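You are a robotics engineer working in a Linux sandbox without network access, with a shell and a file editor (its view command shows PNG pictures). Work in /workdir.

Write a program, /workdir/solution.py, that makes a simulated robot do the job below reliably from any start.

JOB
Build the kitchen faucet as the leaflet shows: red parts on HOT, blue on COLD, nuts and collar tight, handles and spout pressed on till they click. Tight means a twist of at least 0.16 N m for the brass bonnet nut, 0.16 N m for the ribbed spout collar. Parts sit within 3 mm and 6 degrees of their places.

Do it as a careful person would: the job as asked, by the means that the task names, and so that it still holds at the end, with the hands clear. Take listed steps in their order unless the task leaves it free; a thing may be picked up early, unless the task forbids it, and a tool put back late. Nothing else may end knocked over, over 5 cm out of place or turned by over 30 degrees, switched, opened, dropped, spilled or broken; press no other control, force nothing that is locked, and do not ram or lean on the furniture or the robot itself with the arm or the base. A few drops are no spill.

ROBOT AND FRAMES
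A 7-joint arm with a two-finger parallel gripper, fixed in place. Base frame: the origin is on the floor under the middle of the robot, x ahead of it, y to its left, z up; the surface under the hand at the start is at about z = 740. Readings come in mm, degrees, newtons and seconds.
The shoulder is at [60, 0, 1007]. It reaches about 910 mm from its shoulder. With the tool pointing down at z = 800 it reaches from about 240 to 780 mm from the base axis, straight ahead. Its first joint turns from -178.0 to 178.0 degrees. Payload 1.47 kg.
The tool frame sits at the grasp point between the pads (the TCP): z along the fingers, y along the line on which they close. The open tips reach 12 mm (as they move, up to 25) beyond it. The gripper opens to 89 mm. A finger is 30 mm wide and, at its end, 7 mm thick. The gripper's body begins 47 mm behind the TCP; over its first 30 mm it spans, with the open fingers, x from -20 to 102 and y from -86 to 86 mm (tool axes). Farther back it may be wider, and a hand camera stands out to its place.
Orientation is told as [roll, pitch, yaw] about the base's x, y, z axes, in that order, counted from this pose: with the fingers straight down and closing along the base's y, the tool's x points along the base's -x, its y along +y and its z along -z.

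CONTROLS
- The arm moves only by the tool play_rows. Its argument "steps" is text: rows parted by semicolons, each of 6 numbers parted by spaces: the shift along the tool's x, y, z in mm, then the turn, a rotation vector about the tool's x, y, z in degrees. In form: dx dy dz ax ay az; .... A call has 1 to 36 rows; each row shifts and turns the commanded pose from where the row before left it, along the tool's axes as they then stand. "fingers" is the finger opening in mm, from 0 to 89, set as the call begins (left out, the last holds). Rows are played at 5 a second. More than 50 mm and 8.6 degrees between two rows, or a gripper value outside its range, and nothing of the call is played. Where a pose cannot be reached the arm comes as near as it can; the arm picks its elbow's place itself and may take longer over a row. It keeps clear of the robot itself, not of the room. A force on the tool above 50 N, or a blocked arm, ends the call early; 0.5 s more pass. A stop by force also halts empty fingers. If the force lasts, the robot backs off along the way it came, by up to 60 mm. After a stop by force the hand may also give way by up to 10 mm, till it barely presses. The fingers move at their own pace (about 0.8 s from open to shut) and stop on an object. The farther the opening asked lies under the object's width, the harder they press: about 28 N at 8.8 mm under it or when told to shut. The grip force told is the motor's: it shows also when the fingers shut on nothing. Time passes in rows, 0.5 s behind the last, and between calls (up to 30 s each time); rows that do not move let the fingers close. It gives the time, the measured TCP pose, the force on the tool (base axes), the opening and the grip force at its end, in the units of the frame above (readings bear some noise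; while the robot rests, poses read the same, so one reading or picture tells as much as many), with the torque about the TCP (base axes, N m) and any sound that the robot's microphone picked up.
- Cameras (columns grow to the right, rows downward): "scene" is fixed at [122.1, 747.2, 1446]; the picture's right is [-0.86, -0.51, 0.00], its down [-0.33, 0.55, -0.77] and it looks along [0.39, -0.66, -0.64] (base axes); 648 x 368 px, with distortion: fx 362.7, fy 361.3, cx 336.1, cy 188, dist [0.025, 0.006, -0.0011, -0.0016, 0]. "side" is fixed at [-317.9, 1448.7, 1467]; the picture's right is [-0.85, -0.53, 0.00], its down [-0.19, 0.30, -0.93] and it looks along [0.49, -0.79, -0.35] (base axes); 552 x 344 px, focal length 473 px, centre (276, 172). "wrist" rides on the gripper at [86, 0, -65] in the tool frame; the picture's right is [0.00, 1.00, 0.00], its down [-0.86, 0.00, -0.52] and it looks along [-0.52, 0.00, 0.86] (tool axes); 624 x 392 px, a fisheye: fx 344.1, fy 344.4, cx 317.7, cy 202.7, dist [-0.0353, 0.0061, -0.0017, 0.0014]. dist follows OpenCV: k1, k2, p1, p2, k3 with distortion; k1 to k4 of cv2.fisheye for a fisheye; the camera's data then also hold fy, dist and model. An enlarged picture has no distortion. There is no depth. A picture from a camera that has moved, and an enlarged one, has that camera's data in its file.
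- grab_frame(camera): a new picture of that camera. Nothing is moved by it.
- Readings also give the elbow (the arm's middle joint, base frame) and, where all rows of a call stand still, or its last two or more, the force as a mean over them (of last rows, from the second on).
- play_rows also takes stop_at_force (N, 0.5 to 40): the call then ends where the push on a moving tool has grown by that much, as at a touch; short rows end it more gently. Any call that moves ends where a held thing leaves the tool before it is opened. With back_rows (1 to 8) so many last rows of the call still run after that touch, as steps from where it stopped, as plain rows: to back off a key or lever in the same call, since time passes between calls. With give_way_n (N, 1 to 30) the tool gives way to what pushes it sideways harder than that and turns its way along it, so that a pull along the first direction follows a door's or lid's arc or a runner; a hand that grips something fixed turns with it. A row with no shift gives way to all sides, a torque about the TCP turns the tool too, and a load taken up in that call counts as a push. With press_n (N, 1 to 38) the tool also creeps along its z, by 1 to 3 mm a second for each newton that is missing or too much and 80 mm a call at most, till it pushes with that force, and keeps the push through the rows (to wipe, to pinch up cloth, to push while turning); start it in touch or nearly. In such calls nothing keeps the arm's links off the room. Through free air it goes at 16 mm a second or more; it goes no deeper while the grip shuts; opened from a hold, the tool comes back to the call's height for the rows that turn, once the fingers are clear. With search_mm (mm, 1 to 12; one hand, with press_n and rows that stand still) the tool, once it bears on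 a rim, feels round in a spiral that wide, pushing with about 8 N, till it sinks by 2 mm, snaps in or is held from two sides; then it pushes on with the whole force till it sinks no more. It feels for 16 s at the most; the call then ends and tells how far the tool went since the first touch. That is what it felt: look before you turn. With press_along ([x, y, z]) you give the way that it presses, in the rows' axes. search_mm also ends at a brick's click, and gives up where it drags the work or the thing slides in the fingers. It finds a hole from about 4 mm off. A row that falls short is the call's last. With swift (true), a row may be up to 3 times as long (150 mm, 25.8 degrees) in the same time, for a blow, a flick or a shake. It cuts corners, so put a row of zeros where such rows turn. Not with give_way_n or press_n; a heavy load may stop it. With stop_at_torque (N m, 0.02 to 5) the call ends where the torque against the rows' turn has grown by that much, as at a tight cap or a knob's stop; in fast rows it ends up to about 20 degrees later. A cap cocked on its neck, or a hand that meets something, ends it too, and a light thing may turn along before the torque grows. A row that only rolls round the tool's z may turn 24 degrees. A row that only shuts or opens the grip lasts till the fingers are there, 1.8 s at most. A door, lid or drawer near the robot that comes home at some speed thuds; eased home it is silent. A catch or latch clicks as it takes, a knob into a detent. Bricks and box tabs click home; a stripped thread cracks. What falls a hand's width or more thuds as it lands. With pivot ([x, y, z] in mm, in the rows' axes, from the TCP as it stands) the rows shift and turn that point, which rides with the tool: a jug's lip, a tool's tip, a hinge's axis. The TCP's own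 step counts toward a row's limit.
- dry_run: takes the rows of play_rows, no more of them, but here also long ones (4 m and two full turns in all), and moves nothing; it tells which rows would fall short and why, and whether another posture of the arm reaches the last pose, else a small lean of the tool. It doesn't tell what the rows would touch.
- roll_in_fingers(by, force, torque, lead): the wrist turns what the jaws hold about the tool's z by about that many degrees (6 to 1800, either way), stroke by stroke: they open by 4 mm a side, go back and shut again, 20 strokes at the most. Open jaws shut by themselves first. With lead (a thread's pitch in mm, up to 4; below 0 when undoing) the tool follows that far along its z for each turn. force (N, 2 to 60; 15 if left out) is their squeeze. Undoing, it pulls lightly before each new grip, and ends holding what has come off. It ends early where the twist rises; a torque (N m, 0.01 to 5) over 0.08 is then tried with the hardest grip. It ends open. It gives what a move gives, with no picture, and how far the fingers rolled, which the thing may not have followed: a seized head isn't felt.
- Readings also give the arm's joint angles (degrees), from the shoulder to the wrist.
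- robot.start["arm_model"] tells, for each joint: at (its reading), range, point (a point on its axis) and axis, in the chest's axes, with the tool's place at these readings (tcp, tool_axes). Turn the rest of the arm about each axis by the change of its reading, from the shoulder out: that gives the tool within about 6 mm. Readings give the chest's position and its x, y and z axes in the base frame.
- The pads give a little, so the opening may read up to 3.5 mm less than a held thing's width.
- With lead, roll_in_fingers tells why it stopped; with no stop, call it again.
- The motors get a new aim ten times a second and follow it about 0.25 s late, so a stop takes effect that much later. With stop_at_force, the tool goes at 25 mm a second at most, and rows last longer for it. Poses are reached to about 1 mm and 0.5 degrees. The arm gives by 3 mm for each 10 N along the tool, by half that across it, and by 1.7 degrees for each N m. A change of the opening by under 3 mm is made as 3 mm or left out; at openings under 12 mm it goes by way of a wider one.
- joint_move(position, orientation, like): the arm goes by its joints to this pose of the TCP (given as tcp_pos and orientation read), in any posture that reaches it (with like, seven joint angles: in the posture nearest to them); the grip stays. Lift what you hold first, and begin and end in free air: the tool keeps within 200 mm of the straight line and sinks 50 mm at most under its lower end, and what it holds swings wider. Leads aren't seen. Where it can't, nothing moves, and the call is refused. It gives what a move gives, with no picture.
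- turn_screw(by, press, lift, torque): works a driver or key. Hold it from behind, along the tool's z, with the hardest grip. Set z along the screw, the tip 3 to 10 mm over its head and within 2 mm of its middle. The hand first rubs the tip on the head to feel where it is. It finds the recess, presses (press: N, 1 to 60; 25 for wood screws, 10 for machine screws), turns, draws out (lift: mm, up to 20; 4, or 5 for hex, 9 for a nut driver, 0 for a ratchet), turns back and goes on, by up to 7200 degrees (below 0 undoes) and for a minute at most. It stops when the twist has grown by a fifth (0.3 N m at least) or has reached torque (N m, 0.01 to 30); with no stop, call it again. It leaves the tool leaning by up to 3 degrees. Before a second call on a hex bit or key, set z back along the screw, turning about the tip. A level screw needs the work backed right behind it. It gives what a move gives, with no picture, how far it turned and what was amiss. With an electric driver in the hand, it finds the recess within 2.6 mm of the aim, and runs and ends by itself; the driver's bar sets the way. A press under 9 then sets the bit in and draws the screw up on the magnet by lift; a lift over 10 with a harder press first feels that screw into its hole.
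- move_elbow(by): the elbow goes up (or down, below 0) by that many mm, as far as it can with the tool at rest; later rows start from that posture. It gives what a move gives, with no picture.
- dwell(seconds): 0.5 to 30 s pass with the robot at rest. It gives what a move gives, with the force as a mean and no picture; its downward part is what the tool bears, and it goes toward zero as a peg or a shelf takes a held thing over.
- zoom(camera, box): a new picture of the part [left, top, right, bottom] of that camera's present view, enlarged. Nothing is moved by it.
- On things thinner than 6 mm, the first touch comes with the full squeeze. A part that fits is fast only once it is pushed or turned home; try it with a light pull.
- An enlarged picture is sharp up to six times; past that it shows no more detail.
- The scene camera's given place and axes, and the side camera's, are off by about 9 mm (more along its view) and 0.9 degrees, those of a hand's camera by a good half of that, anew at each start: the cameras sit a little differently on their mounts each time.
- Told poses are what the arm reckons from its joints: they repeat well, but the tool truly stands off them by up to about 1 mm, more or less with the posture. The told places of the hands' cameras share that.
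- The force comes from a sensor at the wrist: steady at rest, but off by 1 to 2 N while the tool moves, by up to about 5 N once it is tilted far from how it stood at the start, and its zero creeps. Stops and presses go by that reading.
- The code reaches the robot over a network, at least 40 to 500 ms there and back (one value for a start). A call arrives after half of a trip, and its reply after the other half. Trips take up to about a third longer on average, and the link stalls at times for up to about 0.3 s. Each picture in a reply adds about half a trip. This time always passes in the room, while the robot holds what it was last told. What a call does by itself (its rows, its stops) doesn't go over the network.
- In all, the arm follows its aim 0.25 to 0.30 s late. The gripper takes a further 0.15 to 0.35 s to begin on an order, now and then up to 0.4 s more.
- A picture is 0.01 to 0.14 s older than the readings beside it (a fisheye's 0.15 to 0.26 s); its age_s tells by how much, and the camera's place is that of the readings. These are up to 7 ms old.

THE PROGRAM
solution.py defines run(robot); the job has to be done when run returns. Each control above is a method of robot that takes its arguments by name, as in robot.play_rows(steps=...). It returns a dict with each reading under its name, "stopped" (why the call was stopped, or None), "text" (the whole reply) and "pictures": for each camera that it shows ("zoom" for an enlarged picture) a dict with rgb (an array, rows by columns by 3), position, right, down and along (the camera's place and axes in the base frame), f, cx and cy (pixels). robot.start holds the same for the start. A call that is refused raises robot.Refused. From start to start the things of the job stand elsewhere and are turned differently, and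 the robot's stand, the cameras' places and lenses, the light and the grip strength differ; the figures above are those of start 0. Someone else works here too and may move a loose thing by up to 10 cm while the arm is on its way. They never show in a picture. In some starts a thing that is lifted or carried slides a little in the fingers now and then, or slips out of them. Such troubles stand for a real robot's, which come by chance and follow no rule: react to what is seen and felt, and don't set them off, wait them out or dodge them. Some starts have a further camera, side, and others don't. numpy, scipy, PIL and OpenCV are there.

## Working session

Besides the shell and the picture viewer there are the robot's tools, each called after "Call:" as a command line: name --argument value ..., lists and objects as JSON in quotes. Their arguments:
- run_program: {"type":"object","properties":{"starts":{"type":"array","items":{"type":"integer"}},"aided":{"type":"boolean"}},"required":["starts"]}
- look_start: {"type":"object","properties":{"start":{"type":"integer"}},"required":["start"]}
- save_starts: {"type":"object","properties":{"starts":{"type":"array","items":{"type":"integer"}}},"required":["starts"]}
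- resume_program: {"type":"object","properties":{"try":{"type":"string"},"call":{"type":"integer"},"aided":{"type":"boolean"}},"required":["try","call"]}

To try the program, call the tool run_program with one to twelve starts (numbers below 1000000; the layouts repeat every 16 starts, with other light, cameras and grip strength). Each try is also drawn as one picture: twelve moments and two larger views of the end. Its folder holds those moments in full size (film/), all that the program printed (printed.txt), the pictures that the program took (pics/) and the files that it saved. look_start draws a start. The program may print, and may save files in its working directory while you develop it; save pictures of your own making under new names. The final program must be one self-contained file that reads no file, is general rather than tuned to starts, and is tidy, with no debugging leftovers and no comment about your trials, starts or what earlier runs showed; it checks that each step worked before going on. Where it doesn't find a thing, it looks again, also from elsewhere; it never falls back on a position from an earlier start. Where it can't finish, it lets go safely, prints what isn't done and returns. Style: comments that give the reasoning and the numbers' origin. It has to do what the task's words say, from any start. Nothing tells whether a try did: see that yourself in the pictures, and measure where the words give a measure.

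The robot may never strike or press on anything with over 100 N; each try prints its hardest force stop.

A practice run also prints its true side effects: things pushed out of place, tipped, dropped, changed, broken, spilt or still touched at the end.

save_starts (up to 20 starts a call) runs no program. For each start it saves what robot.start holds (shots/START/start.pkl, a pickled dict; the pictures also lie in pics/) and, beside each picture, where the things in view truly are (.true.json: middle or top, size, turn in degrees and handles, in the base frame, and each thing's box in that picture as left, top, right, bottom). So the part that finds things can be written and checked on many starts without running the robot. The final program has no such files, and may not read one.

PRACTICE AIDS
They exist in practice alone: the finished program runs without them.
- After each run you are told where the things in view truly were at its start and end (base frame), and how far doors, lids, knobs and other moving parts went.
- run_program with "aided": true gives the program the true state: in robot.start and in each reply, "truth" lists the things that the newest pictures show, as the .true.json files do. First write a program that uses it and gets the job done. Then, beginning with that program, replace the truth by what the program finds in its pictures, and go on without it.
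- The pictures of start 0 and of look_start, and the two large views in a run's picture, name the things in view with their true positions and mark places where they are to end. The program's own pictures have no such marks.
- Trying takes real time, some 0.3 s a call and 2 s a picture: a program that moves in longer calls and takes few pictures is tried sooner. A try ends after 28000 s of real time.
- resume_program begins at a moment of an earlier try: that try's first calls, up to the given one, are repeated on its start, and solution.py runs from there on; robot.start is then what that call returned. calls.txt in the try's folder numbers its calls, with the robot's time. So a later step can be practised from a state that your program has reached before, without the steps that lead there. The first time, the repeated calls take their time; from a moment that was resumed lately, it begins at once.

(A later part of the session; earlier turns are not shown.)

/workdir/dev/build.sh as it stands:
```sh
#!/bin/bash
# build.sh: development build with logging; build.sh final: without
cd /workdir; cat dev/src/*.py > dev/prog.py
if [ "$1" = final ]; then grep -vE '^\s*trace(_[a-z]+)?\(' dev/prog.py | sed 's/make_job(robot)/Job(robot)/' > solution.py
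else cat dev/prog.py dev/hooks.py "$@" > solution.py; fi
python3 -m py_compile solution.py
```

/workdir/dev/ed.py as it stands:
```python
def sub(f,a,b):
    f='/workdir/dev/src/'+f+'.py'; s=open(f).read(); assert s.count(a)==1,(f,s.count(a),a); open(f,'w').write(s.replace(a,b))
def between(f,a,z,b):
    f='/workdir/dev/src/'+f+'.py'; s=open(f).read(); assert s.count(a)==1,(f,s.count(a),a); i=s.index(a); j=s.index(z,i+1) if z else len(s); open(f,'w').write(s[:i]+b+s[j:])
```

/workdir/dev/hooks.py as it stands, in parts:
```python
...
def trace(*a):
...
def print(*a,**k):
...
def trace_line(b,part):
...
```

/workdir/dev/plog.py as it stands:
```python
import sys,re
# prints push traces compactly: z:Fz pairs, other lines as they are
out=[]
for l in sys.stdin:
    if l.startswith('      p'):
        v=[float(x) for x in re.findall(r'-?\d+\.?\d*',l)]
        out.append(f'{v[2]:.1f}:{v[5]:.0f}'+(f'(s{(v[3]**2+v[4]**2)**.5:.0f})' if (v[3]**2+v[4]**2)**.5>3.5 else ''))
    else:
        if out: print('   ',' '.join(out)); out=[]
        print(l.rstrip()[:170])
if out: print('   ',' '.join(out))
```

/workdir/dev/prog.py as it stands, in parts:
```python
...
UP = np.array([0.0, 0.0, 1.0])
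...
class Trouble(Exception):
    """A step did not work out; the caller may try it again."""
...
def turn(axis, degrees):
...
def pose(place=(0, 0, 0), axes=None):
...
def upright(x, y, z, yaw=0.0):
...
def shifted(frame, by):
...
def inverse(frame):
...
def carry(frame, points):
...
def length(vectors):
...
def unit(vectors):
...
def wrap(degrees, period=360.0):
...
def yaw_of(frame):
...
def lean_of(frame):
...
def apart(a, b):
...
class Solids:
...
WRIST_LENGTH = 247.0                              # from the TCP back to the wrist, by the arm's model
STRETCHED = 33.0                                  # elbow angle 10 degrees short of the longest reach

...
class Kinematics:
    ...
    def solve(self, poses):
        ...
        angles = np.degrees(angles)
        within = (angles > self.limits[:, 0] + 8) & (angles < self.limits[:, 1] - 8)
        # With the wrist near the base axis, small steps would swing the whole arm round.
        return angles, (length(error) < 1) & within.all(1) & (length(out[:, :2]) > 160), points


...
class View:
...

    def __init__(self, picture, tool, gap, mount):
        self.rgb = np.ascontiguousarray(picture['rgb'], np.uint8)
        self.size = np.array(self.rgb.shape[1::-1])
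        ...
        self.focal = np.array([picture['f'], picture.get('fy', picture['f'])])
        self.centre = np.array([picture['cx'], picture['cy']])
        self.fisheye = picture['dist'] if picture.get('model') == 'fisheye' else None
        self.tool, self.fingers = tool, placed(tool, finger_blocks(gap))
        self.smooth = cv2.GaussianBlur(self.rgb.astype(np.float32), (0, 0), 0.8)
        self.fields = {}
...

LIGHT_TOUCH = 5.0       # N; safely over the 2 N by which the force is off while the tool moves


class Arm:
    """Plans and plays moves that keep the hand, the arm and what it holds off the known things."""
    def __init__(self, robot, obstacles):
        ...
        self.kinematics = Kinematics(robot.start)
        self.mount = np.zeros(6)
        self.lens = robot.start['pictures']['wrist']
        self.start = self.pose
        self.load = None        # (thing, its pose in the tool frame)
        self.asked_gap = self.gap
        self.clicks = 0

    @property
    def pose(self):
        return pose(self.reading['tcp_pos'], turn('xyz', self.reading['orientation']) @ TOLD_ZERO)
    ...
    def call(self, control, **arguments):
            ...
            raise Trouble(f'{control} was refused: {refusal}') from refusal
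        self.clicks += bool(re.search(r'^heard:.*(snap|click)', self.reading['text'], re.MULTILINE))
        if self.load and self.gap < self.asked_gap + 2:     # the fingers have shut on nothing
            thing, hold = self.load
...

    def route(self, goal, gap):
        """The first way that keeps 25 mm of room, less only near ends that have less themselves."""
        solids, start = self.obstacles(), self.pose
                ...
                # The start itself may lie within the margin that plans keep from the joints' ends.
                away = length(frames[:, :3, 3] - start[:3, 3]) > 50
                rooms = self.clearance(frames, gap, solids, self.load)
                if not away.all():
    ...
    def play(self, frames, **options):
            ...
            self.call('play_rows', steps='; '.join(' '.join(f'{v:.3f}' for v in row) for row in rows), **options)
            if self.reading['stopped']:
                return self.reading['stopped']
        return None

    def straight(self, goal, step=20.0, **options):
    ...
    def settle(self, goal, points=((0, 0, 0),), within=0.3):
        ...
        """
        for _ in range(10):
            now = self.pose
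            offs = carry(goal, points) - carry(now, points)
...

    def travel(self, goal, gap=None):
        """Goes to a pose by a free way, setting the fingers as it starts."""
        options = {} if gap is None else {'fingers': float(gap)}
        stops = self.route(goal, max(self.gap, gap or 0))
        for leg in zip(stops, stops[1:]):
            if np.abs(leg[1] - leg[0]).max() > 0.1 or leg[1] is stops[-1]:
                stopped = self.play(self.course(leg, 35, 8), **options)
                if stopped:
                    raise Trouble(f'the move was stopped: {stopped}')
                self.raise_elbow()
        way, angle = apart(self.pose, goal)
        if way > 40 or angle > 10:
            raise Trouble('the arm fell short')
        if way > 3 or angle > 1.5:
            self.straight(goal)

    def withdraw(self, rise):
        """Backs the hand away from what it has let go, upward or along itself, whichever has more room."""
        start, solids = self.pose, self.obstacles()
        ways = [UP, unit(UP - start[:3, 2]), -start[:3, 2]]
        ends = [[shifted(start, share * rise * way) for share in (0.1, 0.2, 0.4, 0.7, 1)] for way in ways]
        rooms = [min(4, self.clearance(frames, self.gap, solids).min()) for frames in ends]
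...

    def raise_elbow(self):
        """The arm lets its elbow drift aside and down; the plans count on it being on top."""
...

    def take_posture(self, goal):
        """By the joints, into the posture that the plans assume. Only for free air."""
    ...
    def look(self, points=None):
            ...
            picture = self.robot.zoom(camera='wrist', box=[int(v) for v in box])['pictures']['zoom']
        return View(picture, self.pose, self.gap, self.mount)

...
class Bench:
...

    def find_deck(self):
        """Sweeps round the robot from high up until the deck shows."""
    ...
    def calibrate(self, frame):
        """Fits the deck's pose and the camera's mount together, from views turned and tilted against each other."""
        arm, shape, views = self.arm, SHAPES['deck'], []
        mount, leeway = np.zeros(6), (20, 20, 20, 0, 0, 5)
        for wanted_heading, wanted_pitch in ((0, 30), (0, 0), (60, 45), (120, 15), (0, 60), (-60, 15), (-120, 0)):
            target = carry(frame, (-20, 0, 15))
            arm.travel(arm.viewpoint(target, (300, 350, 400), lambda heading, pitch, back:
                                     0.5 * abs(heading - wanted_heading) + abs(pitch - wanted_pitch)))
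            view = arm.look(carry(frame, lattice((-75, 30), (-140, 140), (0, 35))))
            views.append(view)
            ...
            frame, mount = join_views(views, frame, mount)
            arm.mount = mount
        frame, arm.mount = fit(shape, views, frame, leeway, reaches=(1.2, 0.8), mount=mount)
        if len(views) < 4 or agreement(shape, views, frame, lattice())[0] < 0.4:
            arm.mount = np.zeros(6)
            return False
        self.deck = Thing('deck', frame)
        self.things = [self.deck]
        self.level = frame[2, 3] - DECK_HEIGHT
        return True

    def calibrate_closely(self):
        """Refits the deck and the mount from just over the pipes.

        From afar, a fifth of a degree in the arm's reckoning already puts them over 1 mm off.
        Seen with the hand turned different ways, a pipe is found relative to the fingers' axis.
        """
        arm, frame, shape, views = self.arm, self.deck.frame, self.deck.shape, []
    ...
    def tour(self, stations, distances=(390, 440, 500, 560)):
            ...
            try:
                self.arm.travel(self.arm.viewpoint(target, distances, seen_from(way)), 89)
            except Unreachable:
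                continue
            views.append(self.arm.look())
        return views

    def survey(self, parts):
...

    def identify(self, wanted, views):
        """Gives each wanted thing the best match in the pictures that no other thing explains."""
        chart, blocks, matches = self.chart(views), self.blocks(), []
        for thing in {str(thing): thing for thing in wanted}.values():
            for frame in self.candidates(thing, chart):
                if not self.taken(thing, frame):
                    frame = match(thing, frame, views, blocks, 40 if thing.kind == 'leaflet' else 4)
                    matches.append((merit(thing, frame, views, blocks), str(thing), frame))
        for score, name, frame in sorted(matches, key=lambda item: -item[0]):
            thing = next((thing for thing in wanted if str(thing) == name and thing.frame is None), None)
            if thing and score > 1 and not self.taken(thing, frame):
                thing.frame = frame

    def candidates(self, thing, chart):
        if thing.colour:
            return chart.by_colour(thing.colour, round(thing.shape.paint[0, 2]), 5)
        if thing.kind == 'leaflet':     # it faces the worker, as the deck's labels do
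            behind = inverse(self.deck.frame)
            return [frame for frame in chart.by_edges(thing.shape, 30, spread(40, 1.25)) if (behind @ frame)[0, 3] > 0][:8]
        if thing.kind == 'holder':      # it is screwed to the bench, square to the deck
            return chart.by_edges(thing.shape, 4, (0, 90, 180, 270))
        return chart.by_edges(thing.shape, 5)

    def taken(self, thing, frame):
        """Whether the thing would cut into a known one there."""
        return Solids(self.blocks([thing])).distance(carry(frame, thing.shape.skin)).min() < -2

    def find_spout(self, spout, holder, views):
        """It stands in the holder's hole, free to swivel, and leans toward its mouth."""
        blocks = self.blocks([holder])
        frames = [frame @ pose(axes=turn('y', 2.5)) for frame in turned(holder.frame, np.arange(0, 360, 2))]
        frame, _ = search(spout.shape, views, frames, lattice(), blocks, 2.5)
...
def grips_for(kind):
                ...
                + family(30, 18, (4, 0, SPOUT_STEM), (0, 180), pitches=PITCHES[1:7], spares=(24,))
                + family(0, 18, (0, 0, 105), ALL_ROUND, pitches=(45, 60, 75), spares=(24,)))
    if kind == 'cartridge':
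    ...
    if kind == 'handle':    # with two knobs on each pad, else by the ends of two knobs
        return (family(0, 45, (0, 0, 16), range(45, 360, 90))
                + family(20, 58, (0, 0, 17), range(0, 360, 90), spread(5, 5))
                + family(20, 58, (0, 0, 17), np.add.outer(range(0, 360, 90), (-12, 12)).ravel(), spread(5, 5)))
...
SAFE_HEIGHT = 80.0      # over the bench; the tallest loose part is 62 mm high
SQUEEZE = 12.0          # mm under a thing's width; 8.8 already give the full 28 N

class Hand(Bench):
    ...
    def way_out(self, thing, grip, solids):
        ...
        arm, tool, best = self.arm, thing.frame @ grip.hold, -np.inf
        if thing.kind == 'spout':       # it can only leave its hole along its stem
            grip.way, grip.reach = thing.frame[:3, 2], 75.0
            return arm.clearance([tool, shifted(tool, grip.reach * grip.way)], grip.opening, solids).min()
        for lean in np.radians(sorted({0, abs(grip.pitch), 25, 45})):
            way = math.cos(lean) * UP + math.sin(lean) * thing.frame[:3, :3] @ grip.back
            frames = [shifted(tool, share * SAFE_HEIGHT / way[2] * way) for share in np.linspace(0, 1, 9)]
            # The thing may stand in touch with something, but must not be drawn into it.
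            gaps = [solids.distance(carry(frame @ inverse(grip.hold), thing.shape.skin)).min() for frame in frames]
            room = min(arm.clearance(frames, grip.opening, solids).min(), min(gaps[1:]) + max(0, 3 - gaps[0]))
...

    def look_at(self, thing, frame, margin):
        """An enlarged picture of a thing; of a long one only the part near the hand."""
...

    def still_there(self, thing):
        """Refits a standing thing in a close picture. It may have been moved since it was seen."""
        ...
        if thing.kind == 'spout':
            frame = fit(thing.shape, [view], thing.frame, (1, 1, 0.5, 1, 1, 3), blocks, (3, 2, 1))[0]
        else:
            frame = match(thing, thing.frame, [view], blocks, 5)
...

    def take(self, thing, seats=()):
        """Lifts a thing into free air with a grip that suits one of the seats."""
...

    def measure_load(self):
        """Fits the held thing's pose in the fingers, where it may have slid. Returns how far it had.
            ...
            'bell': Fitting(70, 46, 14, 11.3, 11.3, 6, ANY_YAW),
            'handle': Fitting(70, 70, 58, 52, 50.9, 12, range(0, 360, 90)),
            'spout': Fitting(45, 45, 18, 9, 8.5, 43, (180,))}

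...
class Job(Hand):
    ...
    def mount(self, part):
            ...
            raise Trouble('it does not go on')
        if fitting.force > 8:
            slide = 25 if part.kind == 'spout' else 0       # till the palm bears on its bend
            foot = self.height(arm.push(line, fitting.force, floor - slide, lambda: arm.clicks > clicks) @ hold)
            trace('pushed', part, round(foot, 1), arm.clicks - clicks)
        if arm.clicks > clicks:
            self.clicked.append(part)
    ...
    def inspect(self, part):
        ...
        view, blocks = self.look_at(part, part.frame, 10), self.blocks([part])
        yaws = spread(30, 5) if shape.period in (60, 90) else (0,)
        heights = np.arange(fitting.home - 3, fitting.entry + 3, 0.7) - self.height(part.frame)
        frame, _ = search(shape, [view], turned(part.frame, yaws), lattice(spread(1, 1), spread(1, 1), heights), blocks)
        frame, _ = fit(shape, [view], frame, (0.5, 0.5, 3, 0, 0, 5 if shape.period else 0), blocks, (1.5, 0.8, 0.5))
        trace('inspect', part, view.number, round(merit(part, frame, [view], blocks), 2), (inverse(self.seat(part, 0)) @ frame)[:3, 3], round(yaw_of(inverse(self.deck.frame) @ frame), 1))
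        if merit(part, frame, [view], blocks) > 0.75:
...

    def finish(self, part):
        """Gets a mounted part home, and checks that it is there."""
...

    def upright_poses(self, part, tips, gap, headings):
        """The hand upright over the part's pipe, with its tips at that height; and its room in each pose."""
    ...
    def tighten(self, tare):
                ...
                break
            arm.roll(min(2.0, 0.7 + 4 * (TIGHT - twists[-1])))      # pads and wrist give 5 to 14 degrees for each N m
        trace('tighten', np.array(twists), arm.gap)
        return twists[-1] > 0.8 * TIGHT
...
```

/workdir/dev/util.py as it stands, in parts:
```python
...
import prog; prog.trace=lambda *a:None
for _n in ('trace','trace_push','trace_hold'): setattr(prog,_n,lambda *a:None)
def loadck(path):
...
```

View /tmp/a.png

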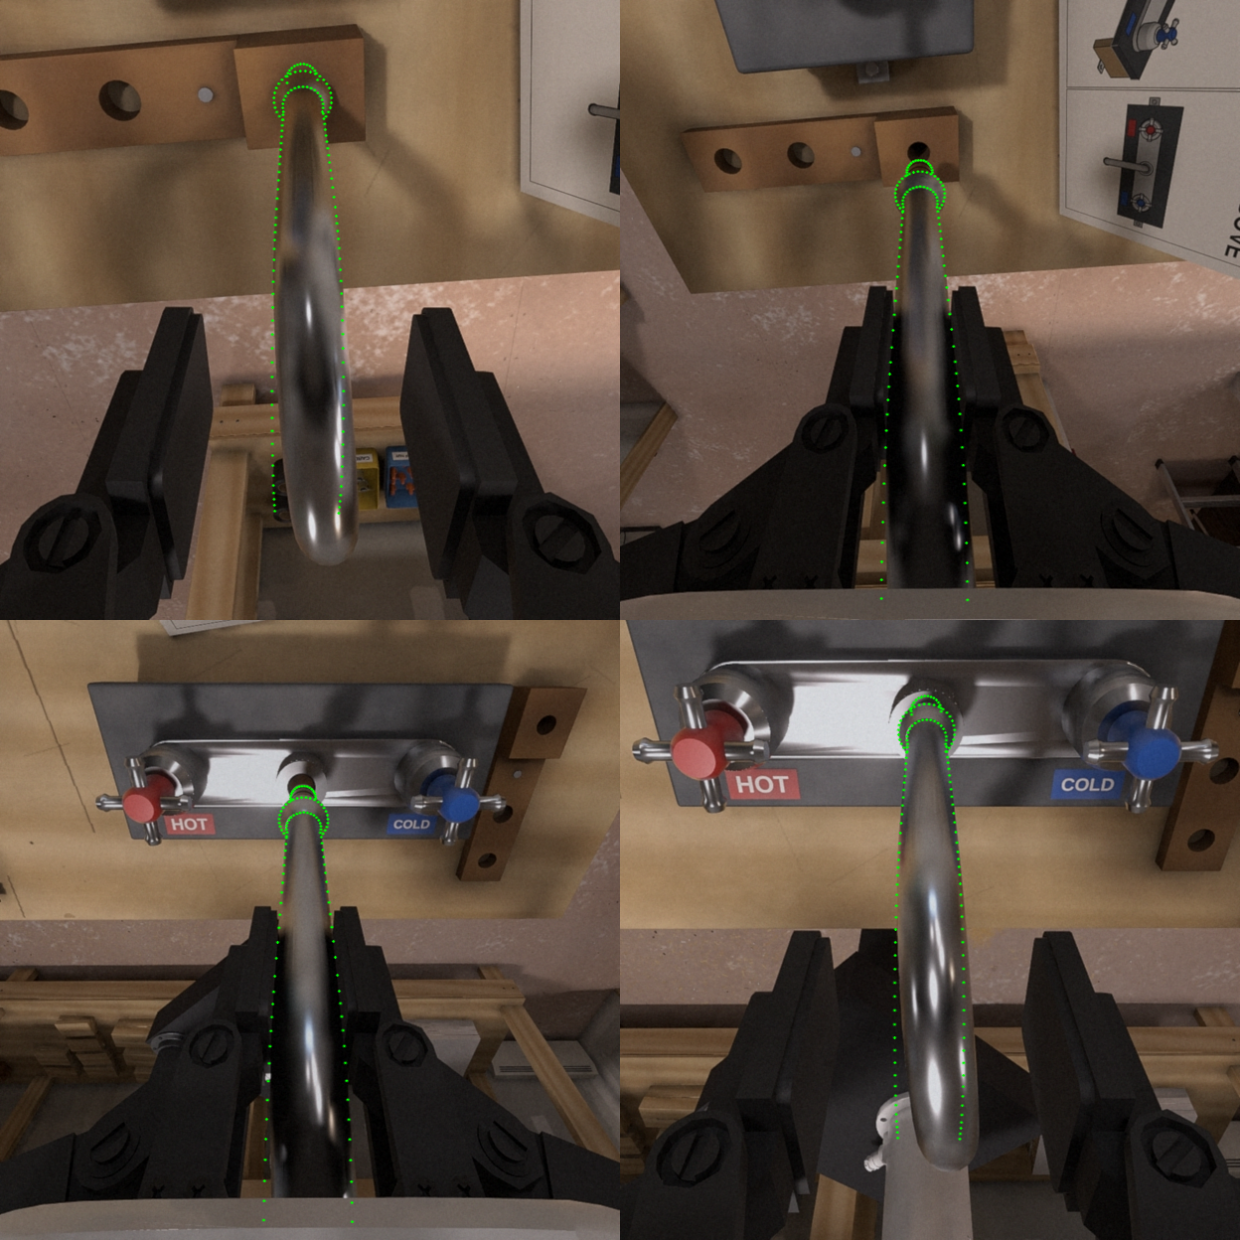

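```bash
cd /workdir; cat > /tmp/a.py <<'E'
import sys,re; sys.path.insert(0,'/workdir/dev')
from util import *
for run in ('028_start40','028_start35','028_start32','028_start37','028_start39','028_start41','028_start43','026_start2','026_start4'):
  d='/workdir/runs/'+run; L=open(d+'/log.txt').read()
  for tag,n in re.findall(r'(close|in hand|inspect) spout (\d+)',L):
    v=loadview(d+'/view%03d.pkl'%int(n)); T=things_of(v); sp=T[-1]; deck=T[0]
    f=v.tool@v.extra['load'][2] if v.extra['load'] else sp.frame
    bl=[b for t in T if t is not sp for b in t.blocks]
    sh=sp.shape
    if tag=='in hand':
        ys=spread(9,1); sc=[agreement(sh,[v],g,lattice(),bl,.4)[0] for g in turned(f,ys)]
        print(run,tag,n,ys[np.argmax(sc)],np.round(sc,2)[::2]); continue
    ys=spread(12,1.5)
    g,s=search(sh,[v],turned(f,ys),lattice(spread(2,1),spread(2,1)),bl,1)
    g2=fit(sh,[v],g,(1,1,.5,1,1,3),bl,(1.5,1,.6))[0]
    print(run,tag,n,'was',round(yaw_of(inverse(deck.frame)@f),1),'search',round(yaw_of(inverse(deck.frame)@g),1),round(s,2),'fit',round(yaw_of(inverse(deck.frame)@g2),1),round(lean_of(g2),1),round(agreement(sh,[v],g2,lattice(),bl,.4)[0],2),(inverse(f)@g2)[:3,3])
E
python3 /tmp/a.py
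```

```text
028_start40 close 91 was -95.2 search -89.2 0.53 fit -90.0 0.5 0.55 [-0.46 -0.32  1.02]
028_start40 close 92 was -94.9 search -90.4 0.55 fit -90.8 1.4 0.54 [ 1.21  0.44 -0.02]
028_start40 in hand 93 4.0 [0.4  0.36 0.38 0.42 0.44 0.44 0.49 0.48 0.45 0.37]
028_start40 in hand 94 3.0 [0.44 0.4  0.38 0.42 0.46 0.48 0.49 0.46 0.44 0.41]
028_start40 inspect 95 was -180.0 search -175.5 0.65 fit -175.1 1.5 0.71 [0.58 0.34 0.34]
028_start35 close 81 was -90.3 search -90.3 0.59 fit -90.0 0.3 0.63 [ 1.32 -0.35  1.41]
028_start35 close 82 was -90.0 search -90.0 0.61 fit -89.9 0.4 0.65 [0.23 0.01 0.31]
028_start35 in hand 83 0.0 [0.42 0.42 0.42 0.48 0.51 0.52 0.5  0.51 0.45 0.41]
028_start35 in hand 84 -1.0 [0.42 0.43 0.46 0.49 0.54 0.48 0.48 0.45 0.42 0.39]
028_start35 inspect 85 was 180.0 search 180.0 0.65 fit -179.9 2.0 0.73 [1.14 0.49 0.32]
028_start32 close 87 was -89.7 search -91.2 0.66 fit -90.4 0.6 0.64 [-0.6   0.05  3.74]
028_start32 close 88 was -90.0 search -90.0 0.66 fit -90.2 0.3 0.68 [-0.49 -0.13  0.4 ]
028_start32 in hand 89 -1.0 [0.44 0.45 0.42 0.44 0.49 0.46 0.45 0.44 0.44 0.43]
028_start32 in hand 90 0.0 [0.43 0.47 0.47 0.47 0.54 0.51 0.47 0.47 0.47 0.45]
028_start32 inspect 91 was 180.0 search 180.0 0.63 fit -179.0 1.8 0.74 [0.63 0.33 0.27]
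028_start37 close 76 was -90.1 search -90.1 0.6 fit -90.1 0.3 0.64 [ 1.29 -0.84  0.98]
028_start37 in hand 77 0.0 [0.44 0.5  0.49 0.5  0.5  0.49 0.43 0.43 0.42 0.4 ]
028_start37 in hand 78 0.0 [0.41 0.48 0.48 0.47 0.51 0.53 0.45 0.46 0.41 0.42]
028_start37 inspect 79 was 180.0 search 180.0 0.66 fit -179.6 1.7 0.69 [ 1.03 -0.08  0.48]
028_start39 close 85 was -89.5 search -89.5 0.55 fit -90.3 0.2 0.61 [ 2.5  -1.58  0.15]
028_start39 close 86 was -90.3 search -90.3 0.57 fit -90.2 0.2 0.58 [ 0.2  -0.05  0.26]
028_start39 in hand 87 -5.0 [0.32 0.33 0.39 0.38 0.38 0.37 0.37 0.35 0.35 0.34]
028_start39 in hand 88 1.0 [0.5  0.5  0.54 0.55 0.56 0.6  0.54 0.5  0.49 0.49]
028_start39 inspect 89 was 180.0 search -178.5 0.66 fit -178.7 1.9 0.72 [1.46 0.   0.27]
028_start41 close 78 was -89.8 search -89.8 0.6 fit -89.9 0.3 0.63 [ 1.11 -0.32  1.24]
028_start41 in hand 79 -2.0 [0.37 0.38 0.35 0.39 0.42 0.41 0.39 0.38 0.37 0.33]
028_start41 in hand 80 -1.0 [0.45 0.46 0.46 0.47 0.55 0.52 0.5  0.49 0.47 0.41]
028_start41 inspect 81 was 180.0 search 180.0 0.63 fit -179.3 2.1 0.73 [1.22 0.17 1.17]
028_start43 close 78 was -90.6 search -90.6 0.54 fit -90.0 1.5 0.52 [-0.59 -0.16  3.07]
028_start43 close 79 was -90.1 search -90.1 0.56 fit -90.1 0.2 0.6 [-0.16  0.12  0.36]
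028_start43 in hand 80 -1.0 [0.45 0.45 0.52 0.52 0.53 0.52 0.52 0.49 0.44 0.44]
028_start43 in hand 81 1.0 [0.47 0.54 0.57 0.53 0.55 0.59 0.53 0.5  0.45 0.46]
028_start43 inspect 82 was 180.0 search -178.5 0.63 fit -179.1 1.6 0.7 [0.96 0.31 0.34]
026_start2 close 74 was -89.7 search -89.7 0.45 fit -90.2 1.0 0.62 [-4.06 -2.43  1.92]
026_start2 close 75 was -90.0 search -90.0 0.55 fit -90.1 0.3 0.65 [-0.35 -0.19  0.04]
026_start2 in hand 76 1.0 [0.4  0.4  0.46 0.45 0.49 0.52 0.47 0.4  0.41 0.43]
026_start2 in hand 77 1.0 [0.27 0.3  0.29 0.3  0.35 0.41 0.27 0.31 0.26 0.29]
026_start2 in hand 78 1.0 [0.21 0.18 0.27 0.27 0.3  0.38 0.28 0.21 0.26 0.27]
026_start2 inspect 79 was -180.0 search -178.5 0.59 fit -179.2 2.7 0.64 [ 2.82 -0.56  0.67]
026_start4 close 87 was -88.5 search -88.5 0.55 fit -89.3 0.4 0.59 [-0.13 -1.01  0.16]
026_start4 in hand 88 -2.0 [0.36 0.36 0.39 0.47 0.49 0.41 0.4  0.34 0.34 0.35]
026_start4 in hand 89 0.0 [0.25 0.29 0.32 0.35 0.39 0.36 0.31 0.25 0.25 0.24]
026_start4 inspect 90 was -180.0 search -180.0 0.61 fit -179.9 1.8 0.72 [ 0.74 -0.64  0.52]
```

```bash
cd /workdir; awk '/CK step9/{f=1} f' runs/028_start42/log.txt | python3 dev/plog.py | cut -c1-200 | head -24; grep -h -E '^(foot|pushed|pressed|inspect) (red|blue) handle' runs/028_start{35,37,39,40,41,43}/log.txt | awk '{printf "%s | ", $0} NR%5==0{print ""}' | sed 's/ handle//g' | cut -c1-220
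```

```text
CK step9 call 705 t 1005.6 real 2097
grip blue handle 21.4 (20, 45, 59, 20)
grip blue handle 21.4 (20, 45, 59, 20)
close blue handle 85 1.95 [ 0.56 -0.17  0.  ] 0.5
!! blue handle: the fingers stopped at 30.8 mm, which is not the blue handle
    take < mount < fit_part
  ## at failure 1021.3 [579.8, -4.1, 864.7] [-0.2, 20.1, -147.1] F [1.0, 0.1, -0.1] M [0.0, 0.15, 0.02] gap 58.3
grip blue handle 21.4 (20, 45, 59, 20)
grip blue handle 21.4 (20, 45, 59, 20)
close blue handle 86 1.99 [-1.78  0.45  0.  ] 0.1
!! blue handle: the fingers stopped at 32.9 mm, which is not the blue handle
    take < mount < fit_part
  ## at failure 1036.6 [579.8, -5.9, 863.1] [0.1, 19.9, -146.8] F [0.9, 0.0, -0.2] M [0.0, 0.14, 0.01] gap 58.7
grip blue handle 21.4 (20, 45, 59, 20)
grip blue handle 21.4 (20, 45, 59, 20)
close blue handle 87 1.98 [-2.16  0.36  0.  ] 0.2
grip blue handle 13.2 (0, 45, 59, 0)
close blue handle 88 2.32 [-0.03  0.12  0.  ] 0.1
  in hand blue handle 89 2.63 [0.68 0.61] [ 0.26 -0.04  0.21] [ 0. -0.  0.]
  in hand blue handle 90 1.77 [0.66 0.6 ] [-0.01  0.17 -0.01] [-0.   -0.03  0.  ]
    52.2:1 52.1:3 52.1:7 52.1:7 52.1:7
foot blue handle 0 52.1
    52.2:-1 52.1:1 52.1:5 52.0:8 52.0:10 52.0:11 52.0:12
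pushed blue handle 52.0 0
foot red 0 52.2 | pushed red 52.1 0 | inspect red 74 1.84 [ 0.12 -0.27 52.45] 89.8 | pressed red 51.1 1 | inspect red 75 2.17 [ 0.04 -0.04 51.1 ] 90.0 | 
foot blue 0 51.8 | pushed blue 51.0 0 | inspect blue 79 2.1 [ 0.15 -0.28 52.31] -90.6 | pressed blue 51.1 1 | inspect blue 80 2.13 [ 0.35 -0.13 51.1 ] -90.4 | 
foot red 0 51.7 | pushed red 51.6 0 | inspect red 69 1.68 [ 0.55 -0.18 52.3 ] 89.9 | pressed red 50.7 1 | inspect red 70 2.14 [ 0.05  0.18 51.24] 90.2 | 
foot blue 0 52.3 | pushed blue 52.0 0 | inspect blue 74 1.98 [ 0.19  0.   52.62] -0.5 | pressed blue 50.8 1 | inspect blue 75 1.98 [ 0.03  0.24 51.05] -0.3 | 
foot red 0 52.1 | pushed red 51.9 0 | inspect red 78 1.76 [-0.16 -0.35 52.43] 89.7 | pressed red 51.1 1 | inspect red 79 2.27 [ 0.41  0.09 51.24] 90.0 | 
foot blue 0 52.2 | pushed blue 52.1 0 | inspect blue 83 2.03 [ 0.3  -0.32 52.36] 90.3 | pressed blue 50.9 1 | inspect blue 84 1.9 [-0.04 -0.09 51.11] 90.4 | 
foot red 0 52.0 | pushed red 51.9 0 | inspect red 85 1.7 [ 0.4   0.15 52.46] 89.5 | pressed red 50.9 1 | inspect red 86 2.15 [ 0.13 -0.1  50.93] 89.8 | 
foot blue 0 51.5 | pushed blue 46.4 1 | inspect blue 90 2.14 [ 0.41  0.   50.81] -89.9 | foot red 0 52.4 | pushed red 52.3 0 | 
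inspect red 71 1.67 [ 0.05 -0.07 52.56] -0.3 | pressed red 51.4 1 | inspect red 72 2.13 [-0.02  0.02 51.54] -0.0 | foot blue 0 52.4 | pushed blue 52.4 0 | 
inspect blue 76 1.89 [ 0.32  0.16 52.79] -0.0 | pressed blue 51.1 1 | inspect blue 77 2.13 [ 0.44 -0.18 51.11] 0.2 | foot red 0 52.1 | pushed red 51.9 0 | 
inspect red 71 1.55 [ 0.07  0.16 52.18] 89.8 | pressed red 50.5 1 | inspect red 72 1.75 [ 0.27  0.17 51.14] 89.8 | foot blue 0 51.8 | pushed blue 51.6 0 | 
inspect blue 76 1.83 [ 0.17 -0.21 52.44] 89.9 | pressed blue 50.6 1 | inspect blue 77 2.08 [-0.18 -0.25 51.21] 90.1 | 
```

```bash
cd /workdir
cat > /tmp/e.py <<'E'
import sys; sys.path.insert(0,'/workdir/dev')
from ed import *
sub('20_solids',"""STRETCHED = 33.0 ""","""WRIST_BEND = 18.0                                 # a straighter wrist may flip over, and then reaches less
STRETCHED = 33.0 """)
sub('20_solids',"""        within = (angles > self.limits[:, 0] + 8) & (angles < self.limits[:, 1] - 8)
""","""        within = (angles > self.limits[:, 0] + 8) & (angles < self.limits[:, 1] - 8)
        within[:, 5] &= angles[:, 5] > WRIST_BEND
""")
sub('50_motion',"""        self.clicks = 0

""","""        self.clicks = 0
        self.stopped = None     # why the last call ended early

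""")
sub('50_motion',"""        self.clicks += bool(re.search(r'^heard:.*(snap|click)', self.reading['text'], re.MULTILINE))
""","""        text = self.reading['text']
        self.clicks += bool(re.search(r'^heard:.*(snap|click)', text, re.MULTILINE))
        self.stopped = self.reading['stopped'] or (OUT_OF_REACH if OUT_OF_REACH in text else None)
""")
sub('50_motion',"""while the tool moves

""","""while the tool moves
OUT_OF_REACH = 'out of reach'

""")
sub('50_motion',"""            if self.reading['stopped']:
                return self.reading['stopped']
        return None""","""            if self.stopped:
                break
        return self.stopped""")
sub('50_motion',"""        return self.reading['stopped']

    def fingers""","""        return self.stopped

    def fingers""")
between('50_motion',"    def travel(self","    def withdraw",'''    def travel(self, goal, gap=None):
        """Goes to a pose by a free way, setting the fingers as it starts."""
        options = {} if gap is None else {'fingers': float(gap)}
        for _ in range(3):
            stops = self.route(goal, max(self.gap, gap or 0))
            for leg in zip(stops, stops[1:]):
                if np.abs(leg[1] - leg[0]).max() > 0.1 or leg[1] is stops[-1]:
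                    stopped = self.play(self.course(leg, 35, 8), **options)
                    if stopped == OUT_OF_REACH:
                        break
                    if stopped:
                        raise Trouble(f'the move was stopped: {stopped}')
                    self.keep_posture()
            else:
                if np.any(np.array(apart(self.pose, goal)) > (3, 1.5)):
                    self.straight(goal)
                return
            self.unwind()
        raise Trouble('the arm fell short')

''')
between('50_motion',"    def raise_elbow(self","    def take_posture",'''    def keep_posture(self):
        """Rows let the elbow drift aside and wind up joints that lie in line; the plans count on neither."""
        planned, _, joints = self.kinematics.solve([self.pose])
        off = joints[0, 3] - self.reading['elbow']
        trace_posture(self, planned[0], off)
        if np.abs(planned[0] - self.reading['joint angles']).max() > 40 and self.may_swing(planned[0]):
            self.take_posture(self.pose)
        elif length(off) > 60 and off[2] > 4:
            self.call('move_elbow', by=float(off[2] + 8))

    def may_swing(self, angles):
        """Whether there is ample room for turning the joints evenly to these angles."""
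        axes, places, joints, _ = self.kinematics.forward(np.radians(np.linspace(self.reading['joint angles'], angles, 24)))
        return self.room(list(map(pose, places, axes)), self.gap, self.obstacles(), self.load, joints).min() > 50

    def unwind(self):
        """After falling short: up into free air, and there back into the posture that the plans assume."""
        here = self.polar(self.pose)
        high = np.r_[450, here[1], 1130, here[3:]]
        stops = self.route(self.from_polar(high)[0], self.gap, anyhow=True)
        self.play(self.course(stops, 35, 8))
        goal = self.from_polar([450, here[1], 1130, np.clip(here[3], -150, 150), 0, 0])[0]
        if self.may_swing(self.kinematics.solve([goal])[0][0]):
            self.take_posture(goal)

''')
sub('50_motion','''    def route(self, goal, gap):
        """The first way that keeps 25 mm of room, less only near ends that have less themselves."""''','''    def route(self, goal, gap, anyhow=False):
        """The first way that keeps 25 mm of room, less only near ends that have less themselves.

        anyhow: whether or not the usual posture reaches it.
        """''')
sub('50_motion',"""                away = length(frames[:, :3, 3] - start[:3, 3]) > 50
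""","""                away = (length(frames[:, :3, 3] - start[:3, 3]) > 50) & (not anyhow)
""")
# lens
sub('40_vision','''    def __init__(self, picture, tool, gap, mount):
''','''    def __init__(self, picture, tool, gap, mount, lens_shift=0.0):
''')
sub('40_vision',"""        self.centre = np.array([picture['cx'], picture['cy']])
        self.fisheye = picture['dist'] if picture.get('model') == 'fisheye' else None
""","""        self.fisheye = picture['dist'] if picture.get('model') == 'fisheye' else None
        self.centre = np.array([picture['cx'], picture['cy']]) + (0 if self.fisheye is None else lens_shift)
""")
sub('50_motion',"""        self.mount = np.zeros(6)
""","""        self.mount = np.zeros(6)
        self.lens_shift = np.zeros(2)       # of whole pictures against enlarged ones, in pixels
""")
sub('50_motion',"return View(picture, self.pose, self.gap, self.mount)","return View(picture, self.pose, self.gap, self.mount, self.lens_shift)")
sub('60_bench',"""        arm, shape, views = self.arm, SHAPES['deck'], []
        mount,""","""        arm, shape, views, whole = self.arm, SHAPES['deck'], [], []
        mount,""")
sub('60_bench',"""            arm.travel(arm.viewpoint(target, (300, 350, 400), lambda heading, pitch, back:
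                                     0.5 * abs(heading - wanted_heading) + abs(pitch - wanted_pitch)))
""","""            if not self.go_to_see(target, (300, 350, 400), lambda heading, pitch, back:
                                  0.5 * abs(heading - wanted_heading) + abs(pitch - wanted_pitch)):
                continue
""")
sub('60_bench',"""            arm.mount = mount
        frame, arm.mount = fit(shape, views, frame, leeway, reaches=(1.2, 0.8), mount=mount)
        if len(views) < 4 or agreement(shape, views, frame, lattice())[0] < 0.4:
            arm.mount = np.zeros(6)
            return False
""","""            arm.mount = mount
            if len(views) % 2:
                whole.append(arm.look())
        if len(views) >= 4:
            frame, arm.mount = fit(shape, views, frame, leeway, reaches=(1.2, 0.8), mount=mount)
        if len(views) < 4 or agreement(shape, views, frame, lattice())[0] < 0.4:
            arm.mount = np.zeros(6)
            return False
        shifts = []
        for view in whole:
            view.set_mount(arm.mount)
            own = match(Thing('deck'), frame, [view], (), 5)
            shifts.append(view.project(own[:3, 3]) - view.project(frame[:3, 3]))
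        arm.lens_shift = np.median(shifts, 0)
        trace('lens', np.array(shifts).ravel())
""")
sub('60_bench',"""    def find_deck(self):""",'''    def go_to_see(self, target, distances, cost, blocks=()):
        """Moves the camera to where it sees a point; False if there is no such place."""
        try:
            self.arm.travel(self.arm.viewpoint(target, distances, cost, blocks), 89)
        except Unreachable:
            return False
        return True

    def look_at(self, thing, frame, margin):
        """An enlarged picture of a thing; of the long plate only the part near the hand."""
        points = carry(frame, thing.shape.skin)
        near = length((points - self.arm.pose[:3, 3])[:, :2]) < 95
        if thing.kind == 'plate' and near.mean() > 0.4 and self.arm.pose[2, 3] < frame[2, 3] + 150:
            points = points[near]
        return self.arm.look(points + lattice((-margin, margin), (-margin, margin))[:, None])

    def find_deck(self):''')
between('80_hand',"    def look_at(self","    def still_there","")
sub('60_bench',"""            try:
                self.arm.travel(self.arm.viewpoint(target, distances, seen_from(way)), 89)
            except Unreachable:
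                continue
            views.append(self.arm.look())
""","""            if self.go_to_see(target, distances, seen_from(way)):
                views.append(self.arm.look())
""")
between('60_bench',"    def identify(self","    def candidates",'''    def identify(self, wanted, views):
        """Gives each wanted thing the best match in the pictures that no other thing explains.

        Where no match is good enough, the likely ones get a close look.
        """
        chart, blocks, matches = self.chart(views), self.blocks(), []
        for thing in {str(thing): thing for thing in wanted}.values():
            for frame in self.candidates(thing, chart):
                if not self.taken(thing, frame):
                    frame = match(thing, frame, views, blocks, 40 if thing.kind == 'leaflet' else 4)
                    matches.append((merit(thing, frame, views, blocks), str(thing), frame))
        for score, name, frame in sorted(matches, key=lambda item: -item[0]):
            thing = next((thing for thing in wanted if str(thing) == name and thing.frame is None), None)
            if thing is None or score < 0.6 or self.taken(thing, frame):
                continue
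            if score < 1 and thing.kind in LOOSE_KINDS:
                frame, score = self.check_closely(thing, frame)
            if score > 1:
                thing.frame = frame

    def check_closely(self, thing, frame):
        """Matches a thing in an enlarged picture from above. Returns its pose and the match's merit."""
        blocks = self.blocks()
        if not self.go_to_see(carry(frame, thing.shape.middle), (300, 350, 400, 460), seen_from(UP), blocks):
            return frame, 0.0
        views = [self.look_at(thing, frame, 10)]
        frame = match(thing, frame, views, blocks, 6)
        trace('checked', thing, views[0].number, frame[:2, 3], round(merit(thing, frame, views, blocks), 2))
        return frame, merit(thing, frame, views, blocks)

''')
# spout
sub('80_hand',"""            frame = fit(thing.shape, [view], thing.frame, (1, 1, 0.5, 1, 1, 3), blocks, (3, 2, 1))[0]
""","""            frame = match_spout(thing.frame, [view], blocks)
""")
open('/workdir/dev/src/45_finding.py','a').write('''

def match_spout(frame, views, blocks):
    """Settles the spout, which stands in a hole and may have swivelled, onto the pictures."""
    shape = SHAPES['spout']
    frame, _ = search(shape, views, turned(frame, spread(18, 1.5)), lattice(spread(2, 1), spread(2, 1)), blocks)
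    return fit(shape, views, frame, (0.7, 0.7, 0.1, 1, 1, 3), blocks, (1.5, 1.0, 0.6))[0]
''')
sub('70_grips',"""        return (family(0, 45, (0, 0, 16), range(45, 360, 90))
""","""        # The knobs touch only the pads' two edges, so tilted pads must go deeper and stay centred.
        return ([Grip(0, 45, (0, 0, 16 - abs(pitch) / 2), heading, pitch, -2 * np.sign(pitch), spare)
                 for heading, pitch, spare in itertools.product(range(45, 360, 90), PITCHES[:5], (14, 8))]
""")
E
python3 /tmp/e.py && dev/build.sh && cat > /tmp/a.py <<'E'
import sys; sys.path.insert(0,'/workdir/dev')
from util import *
for s in range(16):
    b=bench(s,Job); o=[]
    for t in b.things[1:]:
        if t.kind in ('leaflet','holder'): continue
        t.post=0 if t.kind in('plate','collar','spout') else (-1 if t.colour=='blue' else 1)*101.6
        F=FITTINGS[t.kind]; seats=[b.seat(t,F.rest,y) for y in F.yaws]
        g=b.choose_grip(t,seats); o.append('%s:%s'%(t.kind[:3],g and '%d/%d'%(g.pitch,g.width)))
    print(s,round(length(b.things[2].frame[:2,3]-(60,0))),' '.join(o))
E
time python3 /tmp/a.py
```

```text
0 513 spo:0/18 pla:None car:0/16 car:0/16 nut:0/34 nut:0/34 col:0/38 bel:0/49 bel:0/49 han:10/58 han:0/45
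1 465 spo:0/18 pla:0/56 car:-10/16 car:0/16 nut:0/34 nut:0/34 col:0/38 bel:0/49 bel:0/49 han:0/45 han:-10/45
2 532 spo:0/18 pla:0/56 car:-10/16 car:10/16 nut:0/34 nut:-10/34 col:0/38 bel:10/49 bel:0/49 han:0/45 han:0/45
3 639 spo:0/18 pla:None car:20/16 car:0/16 nut:40/34 nut:10/34 col:0/38 bel:0/49 bel:10/49 han:0/45 han:0/58
4 522 spo:0/18 pla:-10/56 car:0/16 car:0/16 nut:10/34 nut:0/34 col:0/38 bel:0/49 bel:0/49 han:0/45 han:0/45
5 565 spo:0/18 pla:0/56 car:10/16 car:10/16 nut:0/34 nut:0/34 col:0/38 bel:0/49 bel:0/49 han:0/45 han:0/45
6 630 spo:0/18 pla:20/56 car:0/16 car:0/16 nut:30/34 nut:0/34 col:None bel:0/49 bel:0/49 han:0/45 han:0/58
7 543 spo:0/18 pla:None car:0/16 car:0/16 nut:-10/34 nut:0/34 col:0/38 bel:0/49 bel:0/49 han:0/45 han:-10/58
8 611 spo:0/18 pla:None car:0/16 car:10/16 nut:10/34 nut:0/34 col:0/38 bel:0/49 bel:0/49 han:0/45 han:-10/58
9 581 spo:0/18 pla:None car:0/16 car:0/16 nut:0/34 nut:10/34 col:0/38 bel:0/49 bel:0/49 han:0/45 han:0/45
10 703 spo:45/18 pla:None car:0/16 car:0/16 nut:0/34 nut:-10/34 col:0/38 bel:0/49 bel:0/49 han:0/45 han:0/45
11 504 spo:0/18 pla:None car:-20/16 car:0/16 nut:10/34 nut:0/34 col:0/38 bel:10/49 bel:0/49 han:0/45 han:0/45
12 581 spo:0/18 pla:None car:10/16 car:0/16 nut:0/34 nut:0/34 col:0/38 bel:10/49 bel:0/49 han:0/58 han:-30/58
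13 624 spo:0/18 pla:None car:0/16 car:-10/16 nut:0/34 nut:10/34 col:0/38 bel:20/49 bel:0/49 han:0/45 han:-20/45
14 656 spo:0/18 pla:None car:0/16 car:0/16 nut:0/34 nut:0/34 col:-10/38 bel:0/49 bel:0/49 han:0/58 han:20/58
15 611 spo:0/18 pla:None car:0/16 car:0/16 nut:0/34 nut:0/34 col:0/38 bel:0/49 bel:0/49 han:0/58 han:-10/45
real	1m34.393s
user	1m31.176s
sys	0m3.170s
```

```bash
cd /workdir; cat > /tmp/e.py <<'E'
import sys; sys.path.insert(0,'/workdir/dev')
from ed import *
sub('70_grips',"family(0, 18, (0, 0, 105), ALL_ROUND, pitches=(45, 60, 75), spares=(24,))","family(0, 18, (0, 0, 100), ALL_ROUND, (7,), (45, 60, 75), (24,))")
sub('80_hand',"""        if thing.kind == 'spout':       # it can only leave its hole along its stem
            grip.way, grip.reach = thing.frame[:3, 2], 75.0
            return arm.clearance([tool, shifted(tool, grip.reach * grip.way)], grip.opening, solids).min()
""","""        if thing.kind == 'spout':
            # It leaves its hole along its stem. From aside, the hand has to come in under its bend.
            lift = SPOUT_LIFT * thing.frame[:3, 2]
            grip.way, grip.reach = (unit(lift), SPOUT_LIFT) if grip.pitch < 45 else (-tool[:3, 2], 60.0)
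            frames = [shifted(tool, share * grip.reach * grip.way) for share in np.linspace(0, 1, 5)]
            room = arm.clearance(frames + [shifted(tool, lift)], grip.opening, solids).min()
            return room if grip.pitch < 45 else min(room, arm.room(frames, grip.opening, Solids(thing.blocks)).min())
""")
sub('80_hand',"""SQUEEZE = 12.0 ""","""SPOUT_LIFT = 75.0       # its spigot is 37 mm long
SQUEEZE = 12.0 """)
between('80_hand',"    def take(self","    def measure_load",'''    def grasp(self, thing, grip):
        """From over the thing, reaches in and shuts the fingers on it."""
        arm = self.arm
        self.reach_in(thing, grip)
        arm.fingers(max(0, grip.width - SQUEEZE))
        gap = arm.gap
        if not -4.5 < gap - grip.width < 3:
            arm.fingers(grip.opening)
            arm.straight(shifted(arm.pose, grip.reach * grip.way))
            raise Trouble(f'the fingers stopped at {gap} mm, which is not the {thing}')
        # The pads have drawn it to their middle, and have turned it square to themselves.
        planned, hold = inverse(grip.hold), inverse(arm.pose) @ thing.frame
        arm.load = thing, pose((hold[0, 3], planned[1, 3], hold[2, 3]), planned[:3, :3] @ turn('z', grip.skew))
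        self.opening = grip.opening

    def take(self, thing, seats=()):
        """Lifts a thing into free air with a grip that suits one of the seats."""
        arm = self.arm
        grip = self.approach(thing, lambda: self.choose_grip(thing, seats))
        self.grasp(thing, grip)
        free = shifted(arm.pose, SPOUT_LIFT * thing.frame[:3, 2] if thing.kind == 'spout' else grip.reach * grip.way)
        tare = arm.force
        for _ in range(3):              # a jolt in the fingers may end a lift too, but that does not last
            if not arm.straight(free, stop_at_force=15):
                self.measure_load()
                return
            trace('lift stopped', arm.stopped, arm.force - tare)
            if length(arm.force - tare) > 10:
                break
        arm.straight(thing.frame @ grip.hold, stop_at_force=LIGHT_TOUCH)
        self.let_go(thing.frame)
        raise Trouble(f'the {thing} did not come up')

''')
sub('90_job',"'handle': Fitting(70, 70, 58, 52, 50.9, 12,","'handle': Fitting(70, 70, 58, 52.2, 50.9, 6,")
sub('90_job',"'spout': Fitting(45, 45, 18, 9, 8.5, 43,","'spout': Fitting(45, 45, 18, 9.2, 8.3, 6,")
sub('90_job',"""        if fitting.force > 8:
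            slide = 25 if part.kind == 'spout' else 0       # till the palm bears on its bend
            foot = self.height(arm.push(line, fitting.force, floor - slide, lambda: arm.clicks > clicks) @ hold)
            trace('pushed', part, round(foot, 1), arm.clicks - clicks)
""","""        if fitting.force > 8:
            foot = self.height(arm.push(line, fitting.force, floor) @ hold)
            trace('pushed', part, round(foot, 1), arm.clicks - clicks)
""")
sub('90_job',"""        yaws = spread(30, 5) if shape.period in (60, 90) else (0,)
        heights = np.arange(fitting.home - 3, fitting.entry + 3, 0.7) - self.height(part.frame)
        frame, _ = search(shape, [view], turned(part.frame, yaws), lattice(spread(1, 1), spread(1, 1), heights), blocks)
        frame, _ = fit(shape, [view], frame, (0.5, 0.5, 3, 0, 0, 5 if shape.period else 0), blocks, (1.5, 0.8, 0.5))
""","""        if part.kind == 'spout':        # seen along its stem, it shows its turn but not its height
            frame = match_spout(part.frame, [view], blocks)
            frame = upright(*part.frame[:3, 3], yaw_of(frame)) if merit(part, frame, [view], blocks) > 1 else part.frame
        else:
            yaws = spread(shape.period / 2, 5) if shape.period in (60, 90) else (0,)
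            heights = np.arange(fitting.home - 3, fitting.entry + 3, 0.7) - self.height(part.frame)
            frame, _ = search(shape, [view], turned(part.frame, yaws), lattice(spread(1, 1), spread(1, 1), heights), blocks)
            frame, _ = fit(shape, [view], frame, (0.5, 0.5, 3, 0, 0, 5 if shape.period else 0), blocks, (1.5, 0.8, 0.5))
""")
between('90_job',"    def finish(self","    def upright_poses",'''    def askew(self, part):
        """By how many degrees a handle or the spout is turned from its place in the leaflet."""
        if part.kind not in ('handle', 'spout'):
            return 0.0
        return wrap(yaw_of(inverse(self.deck.frame) @ part.frame) - FITTINGS[part.kind].yaws[0], part.shape.period)

    def finish(self, part):
        """Gets a mounted part home, and checks that it is there."""
        over = self.inspect(part)
        if abs(self.askew(part)) > 2.5 or part.kind == 'spout' and part not in self.clicked:
            self.set_square(part)
            over = self.inspect(part)
        if part.kind in ('nut', 'collar'):
            self.screw(part)
            over = self.inspect(part)
        elif part.kind == 'cartridge' and over > 1.5 or part.kind == 'handle' and part not in self.clicked:
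            self.press(part)
            over = self.inspect(part)
        if abs(self.askew(part)) > 4:
            raise Trouble(f'it stands {self.askew(part):.0f} degrees askew')
        if part.kind in ('handle', 'spout') and part not in self.clicked:
            problem = 'it has not clicked'
        elif over > 2.5 and part not in self.clicked:
            problem = f'it stands {over:.0f} mm too high'
        else:
            return
        # It is taken up and set on anew, unless its thread has caught.
        part.mounted = part.kind in ('nut', 'collar') and self.height(part.frame) < FITTINGS[part.kind].taken
        raise Trouble(problem)

    def set_square(self, part):
        """Takes hold of a handle or the spout on its pipe, from straight above, and turns it square.

        The spout is pushed home in this grip too, since its top is not over its stem.
        """
        arm, solids, clicks = self.arm, self.solids([part]), self.arm.clicks
        square = part.frame @ upright(0, 0, 0, -self.askew(part))
        grip = min((grip for grip in grips_for(part.kind) if grip.cost == 0),
                   key=lambda grip: self.seat_cost(grip.hold, grip.opening, part.frame, solids))
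        self.way_out(part, grip, solids)
        arm.travel(shifted(part.frame @ grip.hold, grip.reach * grip.way), grip.opening)
        self.grasp(part, grip)
        line = square @ grip.hold
        if abs(self.askew(part)) > 1:
            arm.straight(line, stop_at_torque=0.2)
            trace('turned square', part, round(self.askew(part), 1), arm.stopped, arm.twist)
        if part.kind == 'spout' and part not in self.clicked:
            trace_line(self, part)
            arm.push(line, 43, line[2, 3] - 25, lambda: arm.clicks > clicks)
        if arm.clicks > clicks:
            self.clicked.append(part)
        self.let_go(square)

''')
sub('90_job',"""            arm.roll(min(2.0, 0.7 + 4 * (TIGHT - twists[-1])))      # pads and wrist give 5 to 14 degrees for each N m
""","""            # Pads and wrist give 3 to 14 degrees for each N m; before the seat, the thread turns freely.
            arm.roll(0.5 if twists[-1] > 0.06 else 1.5)
""")
sub('90_job',"""        for _ in range(10):
            twists.append""","""        for _ in range(16):
            twists.append""")
E
python3 /tmp/e.py; cat >> dev/hooks.py <<'E'
def trace_posture(a,planned,off):
    d=np.array(a.reading['joint angles'])-planned
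    if np.abs(d).max()>30: trace('      q',np.round(planned).astype(int),np.round(d).astype(int),round(length(off)))
E
sed -i "s/for _n in ('trace','trace_push','trace_hold')/for _n in ('trace','trace_push','trace_hold','trace_posture')/" dev/util.py
dev/build.sh; grep -h tighten runs/028_start{35,37,39}/log.txt | cut -c1-150; cat > /tmp/a.py <<'E'
import sys; sys.path.insert(0,'/workdir/dev')
from util import *
for s in (10,):
    b=bench(s,Job); o=[]
    t=[t for t in b.things if t.kind=='spout'][0]; t.post=0
    F=FITTINGS[t.kind]; seats=[b.seat(t,F.rest,y) for y in F.yaws]
    g=b.choose_grip(t,seats); print(g.pitch,g.hold,g.way,b.way_out(t,g,b.solids([t])), b.arm.kinematics.solve([t.frame@g.hold])[0])
E
python3 /tmp/a.py
```

```text
tighten [-0.17  0.04  0.04  0.04  0.04  0.55] 34.0
tighten [0.1  0.66] 34.0
tighten [-0.1   0.76] 37.2
tighten [0.41] 34.6
tighten [-0.18  0.04  0.04  0.11  0.69] 33.8
tighten [-0.31  0.3 ] 38.0
tighten [0.19 0.81] 35.1
tighten [-0.21  0.3 ] 34.1
tighten [0.19 0.21 0.22 0.23 0.25 0.25 0.26 0.26 0.26 0.26] 37.2
-20 [[ -0.94   0.     0.34   1.79]
 [  0.     1.    -0.     0.  ]
 [ -0.34   0.    -0.94 180.12]
 [  0.     0.     0.     1.  ]] [ 0.02 -0.03  1.  ] 87.15615844726562 [[   6.11   41.84    0.     68.61  -16.06   58.81 -121.87]]
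```

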